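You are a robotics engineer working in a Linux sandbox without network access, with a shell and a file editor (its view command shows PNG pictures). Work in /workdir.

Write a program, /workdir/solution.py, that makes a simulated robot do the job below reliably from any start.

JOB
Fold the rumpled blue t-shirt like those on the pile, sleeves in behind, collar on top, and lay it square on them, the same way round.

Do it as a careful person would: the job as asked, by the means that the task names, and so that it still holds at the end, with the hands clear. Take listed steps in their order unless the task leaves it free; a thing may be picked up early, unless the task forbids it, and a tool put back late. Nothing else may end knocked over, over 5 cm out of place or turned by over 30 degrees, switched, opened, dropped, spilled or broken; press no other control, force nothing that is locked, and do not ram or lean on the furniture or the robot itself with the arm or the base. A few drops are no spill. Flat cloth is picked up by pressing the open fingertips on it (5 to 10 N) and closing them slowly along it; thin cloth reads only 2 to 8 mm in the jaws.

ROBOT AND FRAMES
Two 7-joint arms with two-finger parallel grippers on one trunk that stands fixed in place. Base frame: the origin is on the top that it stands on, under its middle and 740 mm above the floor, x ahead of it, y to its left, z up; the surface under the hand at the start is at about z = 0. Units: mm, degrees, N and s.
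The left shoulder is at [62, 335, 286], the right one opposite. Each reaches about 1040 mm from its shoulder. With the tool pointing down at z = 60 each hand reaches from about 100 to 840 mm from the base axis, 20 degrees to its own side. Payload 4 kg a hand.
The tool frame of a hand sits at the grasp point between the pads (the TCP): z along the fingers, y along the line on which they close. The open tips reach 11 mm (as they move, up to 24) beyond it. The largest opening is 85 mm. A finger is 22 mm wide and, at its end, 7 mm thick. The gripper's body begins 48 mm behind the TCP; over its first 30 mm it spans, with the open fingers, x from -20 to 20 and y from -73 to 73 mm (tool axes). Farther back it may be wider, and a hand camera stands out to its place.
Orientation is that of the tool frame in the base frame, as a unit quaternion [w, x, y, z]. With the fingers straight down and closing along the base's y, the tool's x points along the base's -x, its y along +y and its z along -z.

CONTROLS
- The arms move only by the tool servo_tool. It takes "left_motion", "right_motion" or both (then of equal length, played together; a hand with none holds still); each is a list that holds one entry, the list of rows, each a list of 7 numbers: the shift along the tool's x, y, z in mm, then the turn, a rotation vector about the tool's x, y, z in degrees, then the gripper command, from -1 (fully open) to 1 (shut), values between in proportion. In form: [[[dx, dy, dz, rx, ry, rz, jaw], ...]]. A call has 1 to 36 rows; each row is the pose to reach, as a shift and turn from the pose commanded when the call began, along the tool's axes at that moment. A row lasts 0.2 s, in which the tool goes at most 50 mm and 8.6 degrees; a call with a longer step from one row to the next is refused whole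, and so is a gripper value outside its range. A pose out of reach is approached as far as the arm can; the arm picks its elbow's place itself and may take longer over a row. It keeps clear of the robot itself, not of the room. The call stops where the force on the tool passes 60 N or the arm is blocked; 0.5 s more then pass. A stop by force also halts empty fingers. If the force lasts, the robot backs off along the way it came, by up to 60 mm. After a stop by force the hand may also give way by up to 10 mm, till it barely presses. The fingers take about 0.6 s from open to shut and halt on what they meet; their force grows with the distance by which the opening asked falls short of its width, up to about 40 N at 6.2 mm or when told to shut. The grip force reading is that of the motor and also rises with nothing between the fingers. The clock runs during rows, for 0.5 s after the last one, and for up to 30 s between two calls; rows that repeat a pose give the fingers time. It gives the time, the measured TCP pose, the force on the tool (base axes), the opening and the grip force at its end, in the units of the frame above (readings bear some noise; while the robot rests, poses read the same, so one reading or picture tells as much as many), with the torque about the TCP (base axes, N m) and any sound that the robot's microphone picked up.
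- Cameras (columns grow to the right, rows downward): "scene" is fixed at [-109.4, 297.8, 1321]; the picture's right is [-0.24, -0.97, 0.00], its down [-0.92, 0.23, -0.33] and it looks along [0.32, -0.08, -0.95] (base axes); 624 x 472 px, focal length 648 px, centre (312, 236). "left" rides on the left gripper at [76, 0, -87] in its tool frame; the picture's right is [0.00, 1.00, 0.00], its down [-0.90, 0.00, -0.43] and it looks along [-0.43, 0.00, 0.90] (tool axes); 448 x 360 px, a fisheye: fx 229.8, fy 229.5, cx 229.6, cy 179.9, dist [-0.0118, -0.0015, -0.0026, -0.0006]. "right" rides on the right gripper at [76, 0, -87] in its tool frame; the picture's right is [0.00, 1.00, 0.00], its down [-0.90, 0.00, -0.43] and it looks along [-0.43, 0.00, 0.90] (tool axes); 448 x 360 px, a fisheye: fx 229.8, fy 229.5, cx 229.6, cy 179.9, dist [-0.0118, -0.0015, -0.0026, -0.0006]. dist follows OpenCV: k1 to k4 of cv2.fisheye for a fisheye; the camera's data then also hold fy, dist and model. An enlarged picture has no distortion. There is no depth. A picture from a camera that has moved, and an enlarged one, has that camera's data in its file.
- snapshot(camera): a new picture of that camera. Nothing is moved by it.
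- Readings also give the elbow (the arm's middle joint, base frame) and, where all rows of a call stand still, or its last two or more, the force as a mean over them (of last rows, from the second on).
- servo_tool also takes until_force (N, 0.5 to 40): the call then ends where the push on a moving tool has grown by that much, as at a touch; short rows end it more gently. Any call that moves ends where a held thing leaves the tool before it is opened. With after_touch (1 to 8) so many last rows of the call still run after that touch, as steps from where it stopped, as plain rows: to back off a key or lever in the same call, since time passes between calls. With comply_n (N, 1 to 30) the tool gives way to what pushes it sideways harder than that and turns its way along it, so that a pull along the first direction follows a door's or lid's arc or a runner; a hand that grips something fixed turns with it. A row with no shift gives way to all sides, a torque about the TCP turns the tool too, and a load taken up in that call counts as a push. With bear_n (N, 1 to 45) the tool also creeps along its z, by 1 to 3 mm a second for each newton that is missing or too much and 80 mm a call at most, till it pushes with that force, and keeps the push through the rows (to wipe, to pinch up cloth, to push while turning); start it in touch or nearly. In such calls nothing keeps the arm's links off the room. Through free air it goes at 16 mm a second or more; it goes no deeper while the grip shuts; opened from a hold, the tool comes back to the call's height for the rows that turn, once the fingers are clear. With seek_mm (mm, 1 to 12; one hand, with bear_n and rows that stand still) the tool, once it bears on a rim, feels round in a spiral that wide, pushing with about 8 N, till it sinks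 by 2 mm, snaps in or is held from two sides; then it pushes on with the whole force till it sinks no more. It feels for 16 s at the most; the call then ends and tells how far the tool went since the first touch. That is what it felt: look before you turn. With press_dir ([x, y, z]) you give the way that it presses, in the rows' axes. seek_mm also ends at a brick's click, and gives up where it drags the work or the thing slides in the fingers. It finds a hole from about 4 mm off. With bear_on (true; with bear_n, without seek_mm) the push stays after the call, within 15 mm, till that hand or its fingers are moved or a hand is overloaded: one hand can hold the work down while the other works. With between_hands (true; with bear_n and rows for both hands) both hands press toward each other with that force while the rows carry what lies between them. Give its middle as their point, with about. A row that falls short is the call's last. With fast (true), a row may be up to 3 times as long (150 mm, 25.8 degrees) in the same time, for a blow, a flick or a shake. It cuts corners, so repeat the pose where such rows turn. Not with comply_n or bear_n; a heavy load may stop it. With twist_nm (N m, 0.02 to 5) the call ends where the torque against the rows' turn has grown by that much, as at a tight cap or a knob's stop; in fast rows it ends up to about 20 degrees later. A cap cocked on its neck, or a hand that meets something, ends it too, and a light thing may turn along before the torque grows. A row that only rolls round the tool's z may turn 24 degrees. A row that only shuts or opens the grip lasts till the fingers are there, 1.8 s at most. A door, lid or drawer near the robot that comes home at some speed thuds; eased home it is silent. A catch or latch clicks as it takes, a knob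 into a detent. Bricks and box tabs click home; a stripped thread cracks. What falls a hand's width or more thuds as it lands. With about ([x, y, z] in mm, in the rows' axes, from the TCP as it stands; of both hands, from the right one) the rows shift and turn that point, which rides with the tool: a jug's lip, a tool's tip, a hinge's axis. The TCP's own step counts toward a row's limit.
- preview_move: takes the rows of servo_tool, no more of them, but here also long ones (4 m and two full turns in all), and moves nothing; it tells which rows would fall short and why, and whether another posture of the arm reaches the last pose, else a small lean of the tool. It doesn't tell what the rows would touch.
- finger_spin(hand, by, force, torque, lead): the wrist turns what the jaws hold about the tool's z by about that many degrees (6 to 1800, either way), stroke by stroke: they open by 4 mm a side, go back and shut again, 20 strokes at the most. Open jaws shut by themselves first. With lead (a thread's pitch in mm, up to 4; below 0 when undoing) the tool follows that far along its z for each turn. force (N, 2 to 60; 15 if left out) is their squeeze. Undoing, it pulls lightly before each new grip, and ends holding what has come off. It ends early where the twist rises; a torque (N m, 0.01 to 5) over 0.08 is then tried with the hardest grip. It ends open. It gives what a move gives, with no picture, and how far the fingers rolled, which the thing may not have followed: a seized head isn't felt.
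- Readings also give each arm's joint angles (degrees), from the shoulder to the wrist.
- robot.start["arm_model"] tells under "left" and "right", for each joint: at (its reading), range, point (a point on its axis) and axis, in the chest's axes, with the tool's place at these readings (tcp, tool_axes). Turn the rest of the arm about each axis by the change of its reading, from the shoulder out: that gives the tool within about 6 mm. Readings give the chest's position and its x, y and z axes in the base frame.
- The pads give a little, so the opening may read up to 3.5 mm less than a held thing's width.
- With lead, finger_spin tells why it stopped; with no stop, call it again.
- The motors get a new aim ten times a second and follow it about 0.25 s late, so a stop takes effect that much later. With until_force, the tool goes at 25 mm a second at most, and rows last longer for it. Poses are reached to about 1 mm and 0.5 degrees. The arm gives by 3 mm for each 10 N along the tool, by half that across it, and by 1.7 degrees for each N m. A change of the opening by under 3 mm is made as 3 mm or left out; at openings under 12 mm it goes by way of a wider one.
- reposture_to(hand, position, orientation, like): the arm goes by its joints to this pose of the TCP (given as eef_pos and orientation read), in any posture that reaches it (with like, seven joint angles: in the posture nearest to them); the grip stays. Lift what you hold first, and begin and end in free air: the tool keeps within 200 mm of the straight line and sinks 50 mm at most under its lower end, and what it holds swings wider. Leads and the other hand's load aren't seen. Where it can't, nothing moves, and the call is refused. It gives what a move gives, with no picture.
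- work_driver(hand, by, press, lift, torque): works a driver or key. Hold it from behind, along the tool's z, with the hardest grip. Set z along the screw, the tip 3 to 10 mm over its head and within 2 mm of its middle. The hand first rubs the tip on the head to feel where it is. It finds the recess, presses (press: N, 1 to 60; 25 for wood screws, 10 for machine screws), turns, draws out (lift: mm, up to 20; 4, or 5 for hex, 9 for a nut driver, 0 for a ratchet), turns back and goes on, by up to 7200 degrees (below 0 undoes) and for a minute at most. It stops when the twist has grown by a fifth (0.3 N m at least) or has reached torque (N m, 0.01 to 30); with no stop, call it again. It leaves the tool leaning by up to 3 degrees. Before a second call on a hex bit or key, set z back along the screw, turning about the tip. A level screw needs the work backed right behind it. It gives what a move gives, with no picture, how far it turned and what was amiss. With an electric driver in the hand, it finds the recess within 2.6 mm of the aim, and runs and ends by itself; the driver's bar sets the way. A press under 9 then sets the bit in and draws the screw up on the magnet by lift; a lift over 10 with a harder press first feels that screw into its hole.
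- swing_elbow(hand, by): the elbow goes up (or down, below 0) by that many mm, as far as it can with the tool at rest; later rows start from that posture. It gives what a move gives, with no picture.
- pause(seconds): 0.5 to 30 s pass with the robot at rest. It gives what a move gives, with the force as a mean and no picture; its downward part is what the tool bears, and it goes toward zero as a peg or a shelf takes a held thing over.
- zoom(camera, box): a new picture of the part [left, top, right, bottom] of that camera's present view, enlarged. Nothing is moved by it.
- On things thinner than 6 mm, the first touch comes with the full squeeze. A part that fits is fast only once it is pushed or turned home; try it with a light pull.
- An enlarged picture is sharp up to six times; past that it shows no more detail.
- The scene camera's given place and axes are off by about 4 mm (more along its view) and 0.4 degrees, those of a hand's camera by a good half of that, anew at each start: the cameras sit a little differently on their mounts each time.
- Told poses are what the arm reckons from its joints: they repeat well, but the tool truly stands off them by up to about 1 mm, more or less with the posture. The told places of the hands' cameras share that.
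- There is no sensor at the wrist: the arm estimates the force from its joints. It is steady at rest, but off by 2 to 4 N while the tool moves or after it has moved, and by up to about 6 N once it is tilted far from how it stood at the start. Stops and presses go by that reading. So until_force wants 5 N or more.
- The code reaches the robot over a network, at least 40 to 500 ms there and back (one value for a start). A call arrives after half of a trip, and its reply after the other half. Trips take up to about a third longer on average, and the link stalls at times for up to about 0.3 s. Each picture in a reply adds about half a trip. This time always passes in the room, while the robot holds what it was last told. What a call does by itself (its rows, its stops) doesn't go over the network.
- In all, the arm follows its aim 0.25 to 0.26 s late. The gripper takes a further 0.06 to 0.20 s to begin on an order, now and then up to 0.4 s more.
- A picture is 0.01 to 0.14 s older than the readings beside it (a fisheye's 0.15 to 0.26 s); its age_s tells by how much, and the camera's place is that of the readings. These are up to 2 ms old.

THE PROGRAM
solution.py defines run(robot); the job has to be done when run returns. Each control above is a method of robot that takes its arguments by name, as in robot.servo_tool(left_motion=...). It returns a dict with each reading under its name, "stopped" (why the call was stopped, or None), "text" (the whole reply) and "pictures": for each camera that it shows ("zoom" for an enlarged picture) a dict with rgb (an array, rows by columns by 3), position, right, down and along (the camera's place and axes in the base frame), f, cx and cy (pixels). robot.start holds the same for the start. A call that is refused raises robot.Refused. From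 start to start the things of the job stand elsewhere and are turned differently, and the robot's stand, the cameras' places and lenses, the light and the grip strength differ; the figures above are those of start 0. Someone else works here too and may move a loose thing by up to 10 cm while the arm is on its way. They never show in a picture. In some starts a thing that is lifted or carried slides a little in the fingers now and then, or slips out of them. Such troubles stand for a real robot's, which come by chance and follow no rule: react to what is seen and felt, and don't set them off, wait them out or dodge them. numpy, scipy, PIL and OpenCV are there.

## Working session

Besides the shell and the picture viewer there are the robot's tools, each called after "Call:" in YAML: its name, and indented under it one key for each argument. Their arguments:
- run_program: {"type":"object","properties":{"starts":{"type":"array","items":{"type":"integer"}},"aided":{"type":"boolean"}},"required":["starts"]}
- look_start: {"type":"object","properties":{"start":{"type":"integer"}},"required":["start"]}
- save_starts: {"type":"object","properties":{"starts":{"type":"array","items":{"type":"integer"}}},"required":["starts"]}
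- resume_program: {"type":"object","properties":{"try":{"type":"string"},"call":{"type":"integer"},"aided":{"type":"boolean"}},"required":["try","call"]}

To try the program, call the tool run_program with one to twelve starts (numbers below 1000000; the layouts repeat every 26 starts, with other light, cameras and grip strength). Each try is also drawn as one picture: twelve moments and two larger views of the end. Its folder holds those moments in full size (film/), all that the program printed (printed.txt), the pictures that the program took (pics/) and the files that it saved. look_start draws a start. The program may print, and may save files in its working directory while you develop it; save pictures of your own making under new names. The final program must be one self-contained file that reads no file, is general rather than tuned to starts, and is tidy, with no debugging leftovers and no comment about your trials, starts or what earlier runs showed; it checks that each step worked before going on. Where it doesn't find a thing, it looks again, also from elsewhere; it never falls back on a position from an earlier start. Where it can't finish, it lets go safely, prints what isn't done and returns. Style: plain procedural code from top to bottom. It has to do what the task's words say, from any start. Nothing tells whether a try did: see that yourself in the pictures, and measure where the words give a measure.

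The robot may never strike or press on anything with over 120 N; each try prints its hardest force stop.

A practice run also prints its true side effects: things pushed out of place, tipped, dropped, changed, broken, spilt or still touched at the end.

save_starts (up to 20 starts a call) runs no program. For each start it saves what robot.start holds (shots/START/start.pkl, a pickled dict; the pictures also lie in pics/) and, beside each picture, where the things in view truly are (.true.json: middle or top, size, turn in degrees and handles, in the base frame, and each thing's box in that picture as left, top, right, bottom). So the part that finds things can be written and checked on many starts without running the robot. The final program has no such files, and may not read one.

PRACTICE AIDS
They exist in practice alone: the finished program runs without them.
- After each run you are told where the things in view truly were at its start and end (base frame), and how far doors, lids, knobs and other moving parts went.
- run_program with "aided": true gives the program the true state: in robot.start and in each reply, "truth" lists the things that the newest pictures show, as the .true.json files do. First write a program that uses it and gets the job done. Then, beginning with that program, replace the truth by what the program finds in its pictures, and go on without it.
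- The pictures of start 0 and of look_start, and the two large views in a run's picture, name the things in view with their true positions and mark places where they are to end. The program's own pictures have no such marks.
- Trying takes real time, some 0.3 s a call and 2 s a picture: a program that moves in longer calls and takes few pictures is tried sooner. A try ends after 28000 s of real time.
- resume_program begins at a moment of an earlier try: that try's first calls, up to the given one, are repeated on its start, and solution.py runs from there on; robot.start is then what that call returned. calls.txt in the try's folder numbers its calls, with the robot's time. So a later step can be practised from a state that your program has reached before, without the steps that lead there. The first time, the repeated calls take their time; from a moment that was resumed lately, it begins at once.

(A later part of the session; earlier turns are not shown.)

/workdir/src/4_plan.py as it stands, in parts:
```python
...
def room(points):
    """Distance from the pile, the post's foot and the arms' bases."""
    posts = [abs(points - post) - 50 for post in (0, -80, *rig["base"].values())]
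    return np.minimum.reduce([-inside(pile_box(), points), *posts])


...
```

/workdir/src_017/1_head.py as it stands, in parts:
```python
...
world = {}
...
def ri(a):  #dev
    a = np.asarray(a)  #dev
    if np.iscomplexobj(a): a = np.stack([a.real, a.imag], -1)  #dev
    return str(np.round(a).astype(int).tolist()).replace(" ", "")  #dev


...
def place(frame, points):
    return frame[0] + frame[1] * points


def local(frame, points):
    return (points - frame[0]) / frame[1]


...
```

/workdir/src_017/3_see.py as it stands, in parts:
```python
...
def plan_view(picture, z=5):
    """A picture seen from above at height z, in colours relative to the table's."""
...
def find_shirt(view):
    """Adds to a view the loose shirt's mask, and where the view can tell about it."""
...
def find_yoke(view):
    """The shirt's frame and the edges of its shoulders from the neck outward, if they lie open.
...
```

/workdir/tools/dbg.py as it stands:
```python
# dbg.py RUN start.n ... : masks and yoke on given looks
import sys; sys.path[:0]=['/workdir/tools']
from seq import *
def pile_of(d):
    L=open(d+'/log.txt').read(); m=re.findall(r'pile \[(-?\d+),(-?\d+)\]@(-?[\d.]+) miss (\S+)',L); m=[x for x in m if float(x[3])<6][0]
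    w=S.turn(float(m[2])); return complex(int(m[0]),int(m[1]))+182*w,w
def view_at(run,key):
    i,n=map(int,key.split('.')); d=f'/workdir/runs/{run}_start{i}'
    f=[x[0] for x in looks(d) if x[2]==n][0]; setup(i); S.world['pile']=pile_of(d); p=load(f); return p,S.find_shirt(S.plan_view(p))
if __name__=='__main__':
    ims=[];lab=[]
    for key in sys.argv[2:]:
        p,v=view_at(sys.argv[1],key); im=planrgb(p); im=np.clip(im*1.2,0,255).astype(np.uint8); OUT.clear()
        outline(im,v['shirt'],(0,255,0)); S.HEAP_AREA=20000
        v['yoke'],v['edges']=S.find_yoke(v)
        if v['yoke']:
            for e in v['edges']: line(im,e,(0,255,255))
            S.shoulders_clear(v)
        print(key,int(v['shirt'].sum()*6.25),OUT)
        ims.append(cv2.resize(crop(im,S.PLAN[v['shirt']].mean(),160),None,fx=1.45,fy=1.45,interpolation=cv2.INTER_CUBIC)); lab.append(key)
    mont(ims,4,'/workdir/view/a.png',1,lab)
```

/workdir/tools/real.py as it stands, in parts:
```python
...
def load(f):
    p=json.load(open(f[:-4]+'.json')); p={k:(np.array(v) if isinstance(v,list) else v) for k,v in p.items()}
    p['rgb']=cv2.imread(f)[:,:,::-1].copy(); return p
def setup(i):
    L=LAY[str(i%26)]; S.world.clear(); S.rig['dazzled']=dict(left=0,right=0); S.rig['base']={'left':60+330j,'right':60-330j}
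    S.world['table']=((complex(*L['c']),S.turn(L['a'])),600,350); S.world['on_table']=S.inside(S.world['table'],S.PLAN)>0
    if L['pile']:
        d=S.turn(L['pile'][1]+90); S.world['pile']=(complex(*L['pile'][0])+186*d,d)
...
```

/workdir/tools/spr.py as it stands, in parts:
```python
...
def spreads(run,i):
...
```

View /workdir/view/a.png

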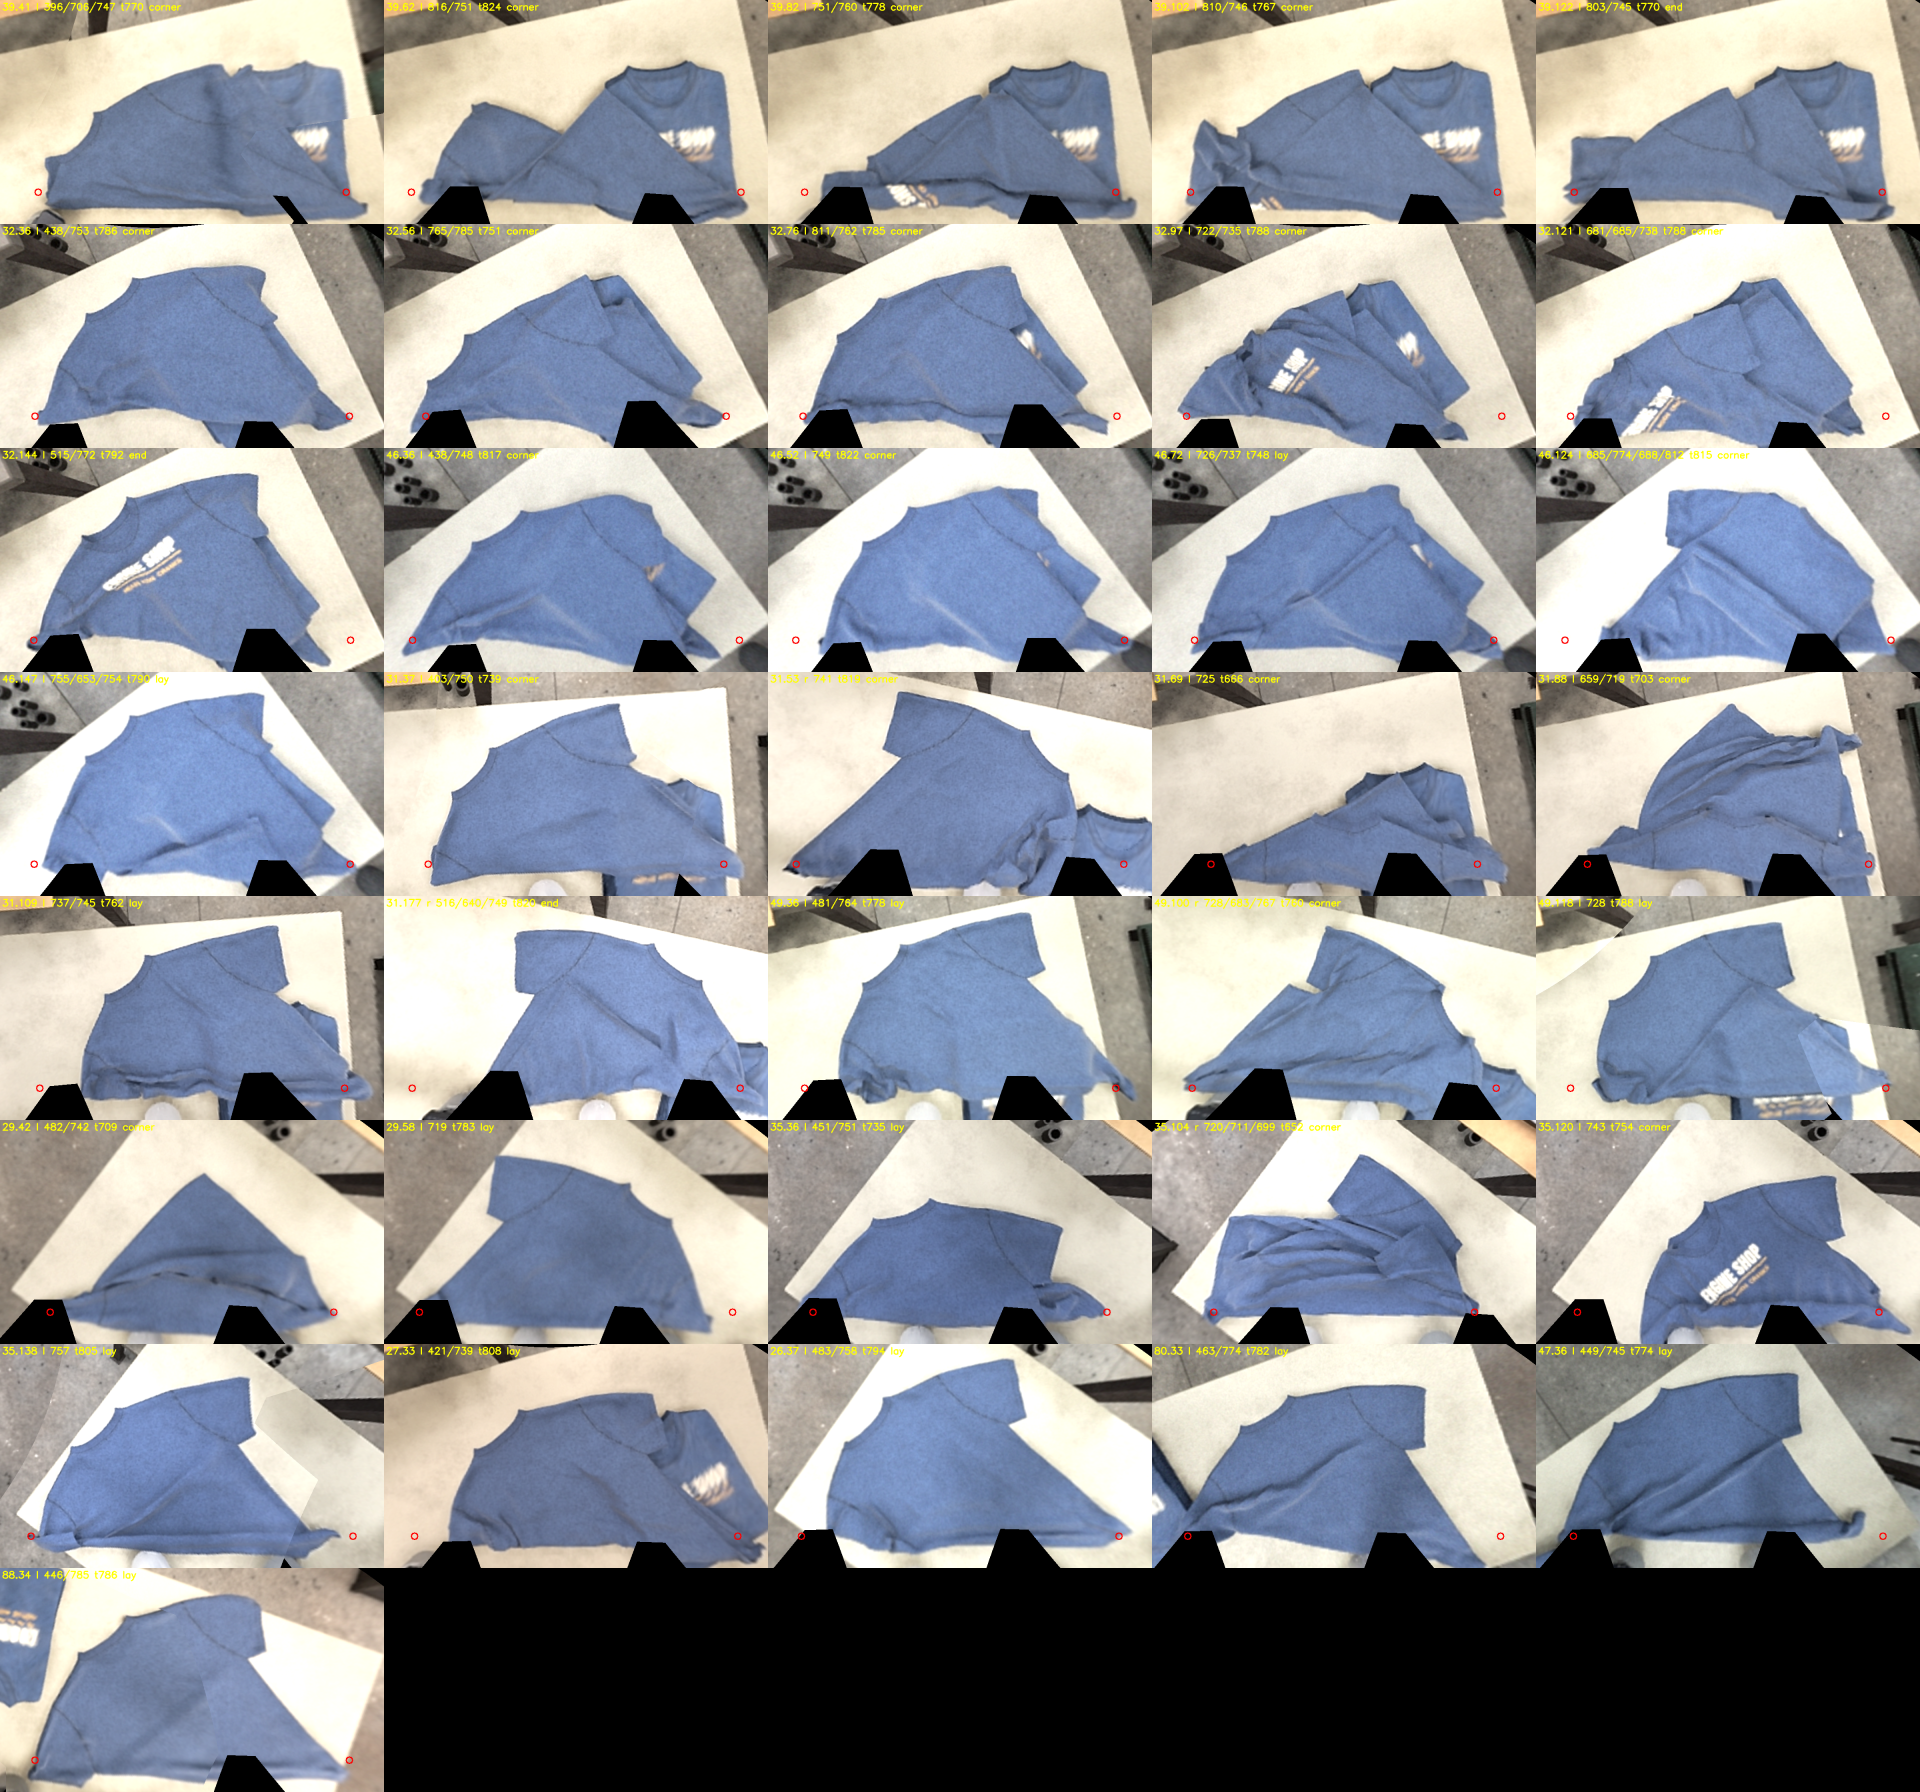

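```bash
cd /workdir; grep -n -B14 -A6 "TROUBLE" runs/017_start46/log.txt | cut -c1-260 | grep -v option; echo; grep -n -m1 -B22 -A3 "TROUBLE" runs/017_start35/log.txt | cut -c1-300; echo;  grep -n -m1 -B10 "TROUBLE" runs/017_start29/log.txt | cut -c1-330
```

```text
159-  87 t 231.8 real 2670  l[137,-9,27] f[0,3,1] o50.3 J[62,37,-20,125,30,23,-92] r[358,-500,424] f[1,2,-1] o84.7 J[-14,4,18,82,-1,95,2]
160-  88 t 239.0 real 2789  l[138,-9,28] f[0,1,7] o3.7 J[62,36,-19,125,30,22,-92] r[358,-500,424] f[1,2,-1] o84.7 J[-14,4,18,82,-1,95,2]
161-trail left [546,-120]@147.5 cost 104
162-  89 t 246.4 real 2901  l[182,111,502] f[-1,0,0] o3.7 J[11,-14,-32,80,-10,105,-3] r[361,-331,424] f[2,-1,0] o84.7 J[2,-2,3,87,0,95,-30]
163-  90 snap right
164-tail top 790 landing 145
165-tip [444,20] hang 685
166-  91 t 249.6 real 2938  l[182,110,502] f[0,0,0] o3.7 J[11,-14,-32,80,-10,105,-3] r[446,19,28] f[-2,-2,2] o50.7 J[42,47,-4,92,12,41,-86]
167-   OFF right [4,-2,2] 0.3 []
168-  92 t 252.8 real 2983  l[182,110,502] f[0,0,0] o3.7 J[11,-14,-32,80,-10,105,-3] r[447,20,32] f[0,-1,7] o4.8 J[42,47,-4,92,12,41,-86]
169-trail right [232,106]@-79.5 cost 60
170-  93 t 255.7 real 3043 stopped in row 12 (left hand): the force on the tool passed its limit at 60 N (the readings are from after the stop); the commanded pose is now the measured one l[290,146,503] f[-2,1,2] o85.1 J[7,-7,-26,76,-4,101,8] r[360,61,499] f[-
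171-   OFF left [-144,-118,79] 9.1 ['stopped in row 12 (left hand): the force on the tool passed its limit at 60 N (the readings are from after the stop); the commanded pose is now the measured one']
172-   OFF right [53,378,-5] 55.8 ['stopped in row 12 (left hand): the force on the tool passed its limit at 60 N (the readings are from after the stop); the commanded pose is now the measured one']
173:TROUBLE stopped in row 12 (left hand): the force on the tool passed its limit at 60 N (the readings are from after the stop); the commanded pose is now the measured one
174-  94 t 257.1 real 3055  l[290,146,503] f[-1,1,2] o50.0 J[7,-6,-26,76,-3,102,8] r[362,62,495] f[1,0,-2] o4.4 J[43,22,-17,46,7,102,-43]
175-  95 t 258.4 real 3068  l[280,153,557] f[-2,2,0] o50.0 J[6,-13,-21,72,-7,102,12] r[362,62,495] f[1,0,-2] o4.4 J[43,22,-17,46,7,102,-43]
176-  96 t 260.5 real 3092  l[280,153,557] f[-2,2,0] o50.0 J[6,-13,-21,72,-7,102,12] r[355,54,714] f[0,1,-2] o4.4 J[42,10,-17,30,6,97,-41]
177-   OFF right [2,2,-4] 0.4 []
178-  97 t 266.1 real 3162  l[351,502,429] f[-2,2,0] o85.1 J[-23,3,7,81,1,96,0] r[248,-92,145] f[0,1,-1] o4.4 J[43,14,-10,126,4,40,-4]
179-   OFF left [-3,2,5] 1.4 []

307-taut 243 from 237, grips 238
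308-  171 t 520.7 real 5002  l[-178,-238,576] f[1,2,-2] o4.4 J[56,29,-72,62,0,57,108] r[-367,-95,582] f[4,-1,1] o6.0 J[15,-22,-86,55,-48,99,-131]
309-  172 t 522.0 real 5012  l[-178,-238,576] f[1,3,-1] o4.4 J[56,29,-72,62,0,57,108] r[-367,-95,582] f[2,-1,2] o6.0 J[16,-22,-85,55,-48,99,-131]
310-  173 snap scene
311-  174 t 529.5 real 5095  l[-124,-170,88] f[3,0,-1] o36.4 J[76,46,-41,98,24,34,97] r[-314,-17,87] f[1,0,2] o36.0 J[-4,-59,-107,95,-60,72,-98]
312-  175 t 531.5 real 5107  l[-110,-162,224] f[2,1,0] o36.4 J[73,32,-46,92,18,51,98] r[-314,-17,223] f[-1,2,1] o36.0 J[-2,-49,-100,84,-48,86,-105]
313-  176 t 536.5 real 5112  l[303,-67,423] f[2,0,0] o36.4 J[42,24,-30,57,12,101,96] r[76,-151,424] f[0,-1,1] o36.0 J[66,-19,-10,99,-4,99,-27]
314-  177 t 540.6 real 5118  l[351,502,426] f[2,-3,0] o85.2 J[-12,3,20,82,-1,96,1] r[-197,-373,424] f[0,1,2] o85.2 J[-52,-45,46,93,35,117,-35]
315-  178 snap right
316-print [-139,-327]@-39.0 140 0.84
317-  179 snap scene
318-   past 1 wall 0 [-48,-30,-20,-6,-11,-15,-18,-17,-17,-16,-12,-11,-7,-10,-19,-22,-28,-34]
319-   past 1j wall 0 [-60,-46,-12,-5,-2,1,2,4,3,5,4,5,5,6,7,7,8,9,12,13,13,14,11]
320-   past -1 wall 0 [9,7,2,1,5,6,6,7,7,12,15,20,23,30,30,24,18,-13]
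321-   past (-0-1j) wall 1 [-19,-9,-7,-8,-8,-7,-9,-9,-9,-8,-11,-8,-6,-7,-9,-8,-8,-9,-7,-8,-8,-14,-33]
322-final ('[-10,0]', np.float64(0.6)) past 31 sticks 16
323-  180 snap right
324-  181 zoom right
325-off pile right [-228,-356]
326-  182 t 544.5 real 5125  l[352,501,426] f[1,-2,1] o85.2 J[-12,3,20,82,0,96,1] r[-197,-373,424] f[0,1,3] o85.2 J[-51,-45,46,93,35,118,-35]
327-  183 t 547.0 real 5133  l[352,501,426] f[1,-2,1] o85.2 J[-12,3,20,82,0,96,1] r[-228,-355,78] f[1,-1,1] o50.4 J[-46,-81,74,135,73,94,-41]
328-  184 t 559.2 real 5278  l[352,501,426] f[1,-2,1] o85.2 J[-12,3,20,82,0,96,1] r[-228,-355,68] f[-3,0,7] o0.0 J[-46,-82,76,136,75,93,-42]
329:TROUBLE the right hand has lost the shirt
330-  185 t 562.1 real 5308  l[352,501,426] f[1,-2,1] o85.2 J[-12,3,20,82,0,96,1] r[-228,-356,68] f[-1,-1,2] o49.6 J[-46,-82,76,136,75,93,-42]
331-  186 t 564.1 real 5321  l[352,501,426] f[1,-2,1] o85.2 J[-12,3,20,82,0,96,1] r[-228,-355,222] f[-1,0,2] o49.6 J[-50,-64,59,121,52,100,-32]
332-  187 t 565.7 real 5323  l[352,501,426] f[1,-2,1] o50.4 J[-12,3,20,82,0,96,1] r[-228,-355,222] f[-1,0,2] o49.6 J[-50,-65,59,121,52,100,-32]

175-   past (-0-1j) wall 6 [-30,-7,-5,-4,-4,-6,-4,-6,-5,-8,-7,-5,-3,-2,-1,-1,0,-1,1,2,1,0,-21]
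176-final ('[-3,-19]', np.float64(-3.3)) past 22 sticks 21
177-  99 snap right
178-  100 zoom right
179-off pile right [-215,-310]
180-  101 t 266.5 real 3035  l[353,500,423] f[0,1,0] o84.8 J[12,3,46,83,-3,95,4] r[-198,-375,424] f[2,-1,-1] o84.8 J[-51,-45,46,93,35,117,-65]
181-  102 t 268.9 real 3051  l[353,500,423] f[0,1,0] o84.8 J[12,3,46,83,-3,95,4] r[-216,-309,78] f[0,-1,-1] o50.0 J[-53,-86,69,137,72,101,-51]
182-  103 t 276.9 real 3204  l[353,500,423] f[0,1,0] o84.8 J[12,3,46,83,-3,95,4] r[-218,-309,69] f[0,1,7] o6.5 J[-53,-87,71,137,74,100,-51]
183-  104 t 278.4 real 3234  l[353,500,423] f[0,1,0] o84.8 J[12,3,46,83,-3,95,4] r[-216,-309,302] f[0,1,-1] o3.5 J[-52,-66,44,112,45,117,-46]
184-   OFF right [-18,1,-502] 54.5 ["right hand out of reach, approached as far as the arm can: row 5 (row 5: the arm would meet the robot's body; short by 11.0 mm and 0.0 degrees)"]
185:TROUBLE the right arm fell short
```

```bash
cd /workdir; python3 tools/flat.py 017 46 31 49 35 27 26 29 47; cat tools/flat.py
```

```text
# flat.py RUN starts... : shoulders as pinched and the flat lay that came of it, in the shirt's frame
import sys; sys.path[:0]=['/workdir/tools']
from fin import *
import ast
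ims=[];lab=[]
for i in sys.argv[2:]:
    d=f'/workdir/runs/{sys.argv[1]}_start{i}'; Ls=looks(d); T=open(d+'/log.txt').read()
    ms=list(re.finditer(r'lay flat \[(-?\d+),(-?\d+)\]@(-?[\d.]+) (\w+) (\S+) (\S+) to \[(-?\d+),(-?\d+)\]@(-?[\d.]+)',T))
    ks=[k for k,x in enumerate(Ls) if x[1]=='lay']
    for m,k in zip(ms,ks):
        f=(complex(int(m[1]),int(m[2])),S.turn(float(m[3]))); g=(complex(int(m[7]),int(m[8])),S.turn(float(m[9])))
        im=framed(load(Ls[k][0]),f,6,380,100,660)
        for p in ast.literal_eval(m[5]):
            a=S.local(f,complex(*p)); cv2.circle(im,(int(380-a.imag),int(100-a.real)),11,(0,0,255),2)
        t=re.search(r'taut (\d+) from (\d+)',T[m.end():])
        ims.append(im); lab.append(f'{i}.{Ls[k][2]} {m[6]}')
        im=framed(load(Ls[k+1][0]),g,6,380,100,660) if k+1<len(Ls) else im*0
        ims.append(im); lab.append(f'{t[1]} from {t[2]}' if t else '')
mont(ims,6,'/workdir/view/a.png',0.43,lab)
```

View /workdir/view/a.png

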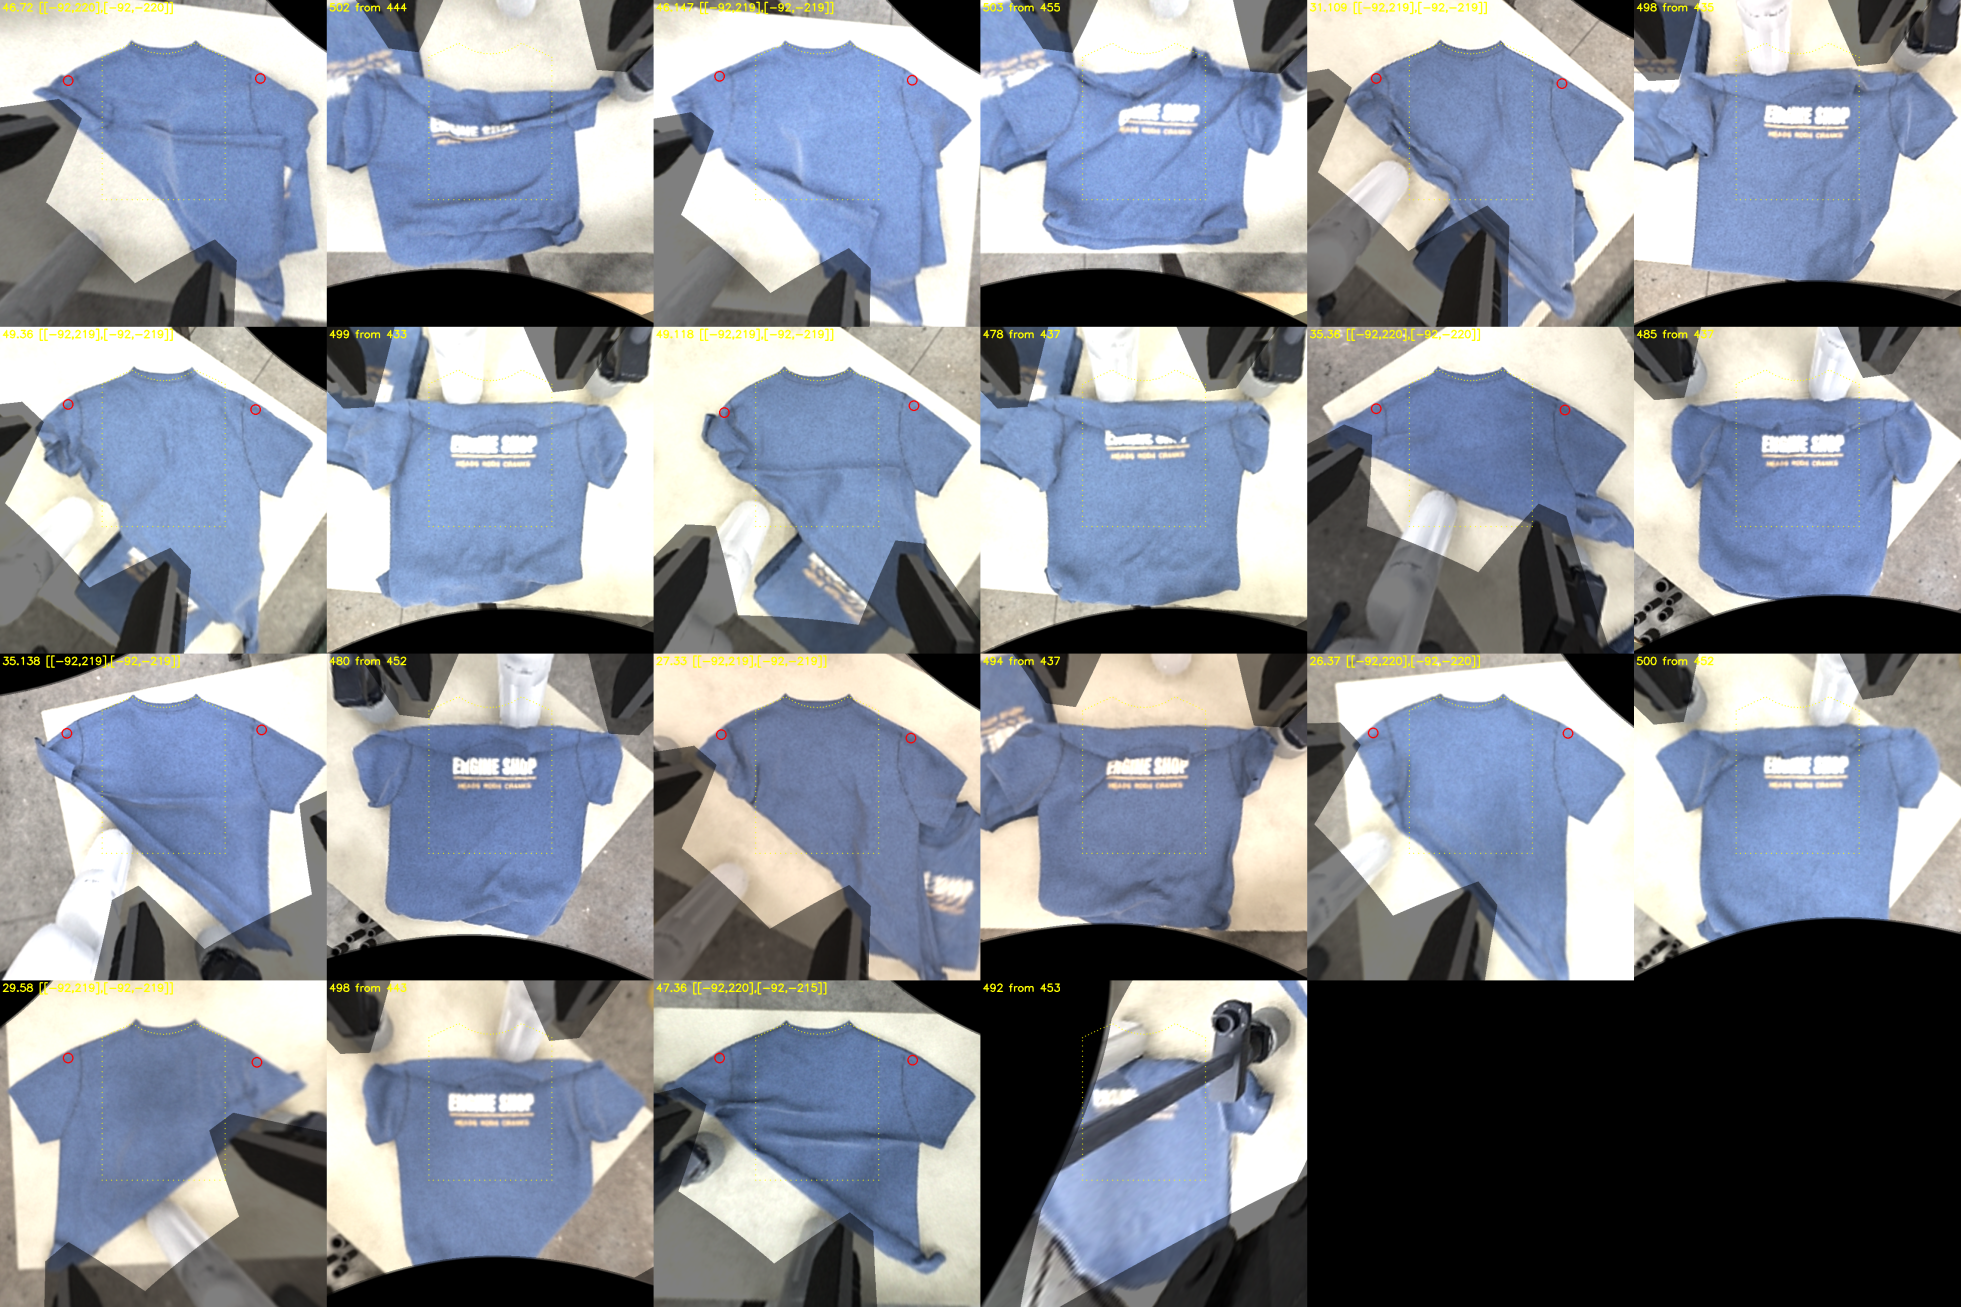

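```bash
cd /workdir; cat > tools/land.py <<'E'
import sys; sys.path[:0]=['/workdir/tools']
from dbg import *
from spr import spreads
S.HEAP_AREA=20000
for run in sys.argv[1:]:
  for d in sorted(glob.glob(f'/workdir/runs/{run}_start*')):
    i=int(d.split('start')[1])
    for s in spreads(run,i):
        setup(i); S.world['pile']=pile_of(d); v=S.find_shirt(S.plan_view(load(s['pics'][-1])))
        if not v['shirt'].any(): continue
        y,e=S.find_yoke(v)
        if not y: continue
        q=S.local(s['frame'],S.place(y,np.array([0,-92+220j,-92-220j,-189+349j,-189-349j])))
        if q[0].imag<0: q=q.conj()
        k=np.argmin(q[1:3].imag)
        print(run,i,i%26,s['n'],s['taut'],'neck',S.ri(q[0]),'held',S.ri(q[2-k]),'free',S.ri(q[1+k]),'tip',S.ri(q[3+k]),'room',int(S.room(S.place(y,np.array([-92+220j,-92-220j]))).min()),s['what'])
E
python3 tools/land.py 017 016; cat tools/plans.py
```

```text
017 26 0 37 794 neck [-284,237] held [-57,310] free [-392,24] tip [-427,-133] room 222 lay
017 27 1 33 808 neck [-262,195] held [-46,298] free [-340,-30] tip [-354,-191] room 109 lay
017 29 3 42 709 neck [-65,310] held [172,329] free [-219,128] tip [-289,-17] room -13 corner
017 29 3 58 783 neck [-273,177] held [-60,285] free [-345,-50] tip [-355,-211] room 126 lay
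017 31 5 37 739 neck [-232,258] held [-5,332] free [-339,45] tip [-374,-112] room 135 corner
017 31 5 53 819 neck [-277,217] held [-50,292] free [-382,3] tip [-416,-154] room -61 corner
017 31 5 109 762 neck [-279,163] held [-59,255] free [-368,-58] tip [-389,-218] room 166 lay
017 31 5 177 820 neck [-311,250] held [-102,366] free [-375,20] tip [-378,-141] room -34 end
017 32 6 36 786 neck [-296,204] held [-87,320] free [-359,-26] tip [-362,-187] room 22 corner
017 32 6 56 751 neck [-141,321] held [88,387] free [-255,111] tip [-295,-45] room 16 corner
017 32 6 76 785 neck [-246,250] held [-30,351] free [-326,26] tip [-341,-135] room 30 corner
017 32 6 144 792 neck [-301,216] held [-87,321] free [-376,-10] tip [-388,-171] room 45 end
017 35 9 36 735 neck [-254,144] held [-93,320] free [-241,-95] tip [-193,-249] room 226 lay
017 35 9 120 754 neck [-225,99] held [-3,187] free [-318,-121] tip [-342,-280] room 67 corner
017 35 9 138 805 neck [-267,246] held [-54,353] free [-339,19] tip [-349,-142] room 232 lay
017 39 13 41 770 neck [-138,299] held [80,397] free [-221,76] tip [-239,-84] room -11 corner
017 46 20 36 817 neck [-280,197] held [-83,332] free [-322,-38] tip [-310,-199] room -27 corner
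017 46 20 52 822 neck [-285,182] held [-77,299] free [-348,-48] tip [-351,-209] room -19 corner
017 46 20 72 748 neck [-256,235] held [-39,335] free [-336,10] tip [-352,-150] room 20 lay
017 46 20 147 790 neck [-316,207] held [-100,309] free [-395,-18] tip [-410,-178] room 34 lay
017 47 21 36 774 neck [-322,223] held [-116,345] free [-379,-8] tip [-379,-170] room 118 lay
017 49 23 36 778 neck [-308,190] held [-86,276] free [-403,-29] tip [-428,-188] room 205 lay
017 49 23 118 788 neck [-270,239] held [-46,320] free [-370,23] tip [-399,-136] room 190 lay
017 80 2 33 782 neck [-309,196] held [-112,331] free [-351,-38] tip [-339,-199] room 56 lay
017 88 10 34 786 neck [-309,219] held [-103,340] free [-366,-12] tip [-366,-174] room 49 lay
016 0 0 35 771 neck [-197,298] held [27,381] free [-295,81] tip [-323,-78] room 217 lay
016 0 0 70 775 neck [-202,316] held [19,407] free [-292,95] tip [-315,-65] room 254 lay
016 1 1 35 825 neck [-223,187] held [-7,288] free [-303,-38] tip [-318,-199] room 101 lay
016 12 12 37 797 neck [-293,222] held [-75,320] free [-375,-1] tip [-393,-162] room 62 lay
016 2 2 33 813 neck [-301,203] held [-106,340] free [-341,-32] tip [-328,-193] room 42 lay
016 20 20 80 797 neck [-163,251] held [58,341] free [-255,31] tip [-278,-129] room 13 lay
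016 21 21 60 767 neck [-293,235] held [-98,372] free [-333,0] tip [-320,-161] room 292 lay
016 4 4 37 831 neck [-287,213] held [-83,335] free [-345,-19] tip [-343,-180] room 58 lay
016 5 5 33 763 neck [-322,191] held [-109,298] free [-395,-36] tip [-406,-197] room 201 lay
016 5 5 79 712 neck [-260,213] held [-29,274] free [-378,6] tip [-421,-149] room 156 lay
016 7 7 35 756 neck [-156,287] held [67,373] free [-251,68] tip [-277,-91] room 76 lay
016 7 7 91 799 neck [-268,253] held [-66,380] free [-320,20] tip [-315,-141] room 94 lay
016 9 9 40 710 neck [-262,288] held [-33,354] free [-375,78] tip [-415,-79] room 217 lay
016 9 9 78 808 neck [-181,266] held [51,321] free [-305,63] tip [-353,-92] room 170 lay
016 9 9 113 755 neck [-296,243] held [-78,341] free [-379,20] tip [-396,-141] room 229 lay
import sys,os; sys.path[:0]=['/workdir/tools','/workdir']
from lay import *
import time
os.chdir('/tmp'); open('log.txt','w')
shirt=np.r_[S.top_edge(np.linspace(-204,204,30)),-189+349j,-298+254j,-279+242j,-660+245j,-660-245j,-279-242j,-298-254j,-189-349j]
dbl=np.where(shirt.real<-364,-364+1j*shirt.imag,shirt)
def arrows(im,f,g,a,b,col):
    for h in g: cv2.arrowedLine(im,px(S.place(f,g[h]+a))[0].tolist(),px(S.place(f,g[h]+b))[0].tolist(),(255,0,255) if h=='left' else (0,170,170),1,tipLength=.05)
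ims=[];lab=[]
for i in sys.argv[1:]:
    t=time.time(); im=base(i); S.weigh_hands(); print(i,round(time.time()-t,1),open('log.txt').read().split('\n')[-2])
    for h in S.HANDS:
        im=base(i); c,f,sd=S.plan_spread(380,h)
        sh=np.array([379j,-110+344j,-239+280j,-330+166j,-363+24j,-370-160j,-225-175j,-216-140j,-379j])
        poly(im,S.place(f,sh if sd*S.OUTWARD[h]>0 else sh.conj()),(0,0,255)); arrows(im,f,S.apart(380*sd),-S.SPREAD_RUN,0,0)
        ims.append(im); lab.append(f"{i} {h[0]} {c:.0f}")
    for sg in (1,-1):
        im=base(i); g={'left':-92+218j*sg,'right':-92-218j*sg}; c,f,run=S.plan_flat(g); poly(im,S.place(f,np.maximum(shirt.real,-92-run)+1j*shirt.imag),(0,0,255)); arrows(im,f,g,-run,0,0); ims.append(im); lab.append(f'{c:.0f} r{run}')
        poly(im,S.place(f,np.array([-157+100j,-229+100j,-229-100j,-157-100j])),(0,150,0))
    for sg in (1,-1):
        im=base(i); g={'left':222j*sg,'right':-222j*sg}; f,c=S.plan_doubled(g); poly(im,S.place(f,dbl),(0,0,255)); arrows(im,f,g,70,-324,0); o=S.side_options(f); k=min(o,key=o.get)
        for hh,p in S.side_grips(*k).items():
            for ff in (f,S.world['pile']): cv2.circle(im,px(S.place(ff,p))[0].tolist(),4,(255,0,255) if hh=='left' else (0,170,170),-1)
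        ims.append(im); lab.append(f'{c:.0f} {o[k]:.0f}')
mont(ims,6,'/workdir/view/a.png',0.8,lab)
```

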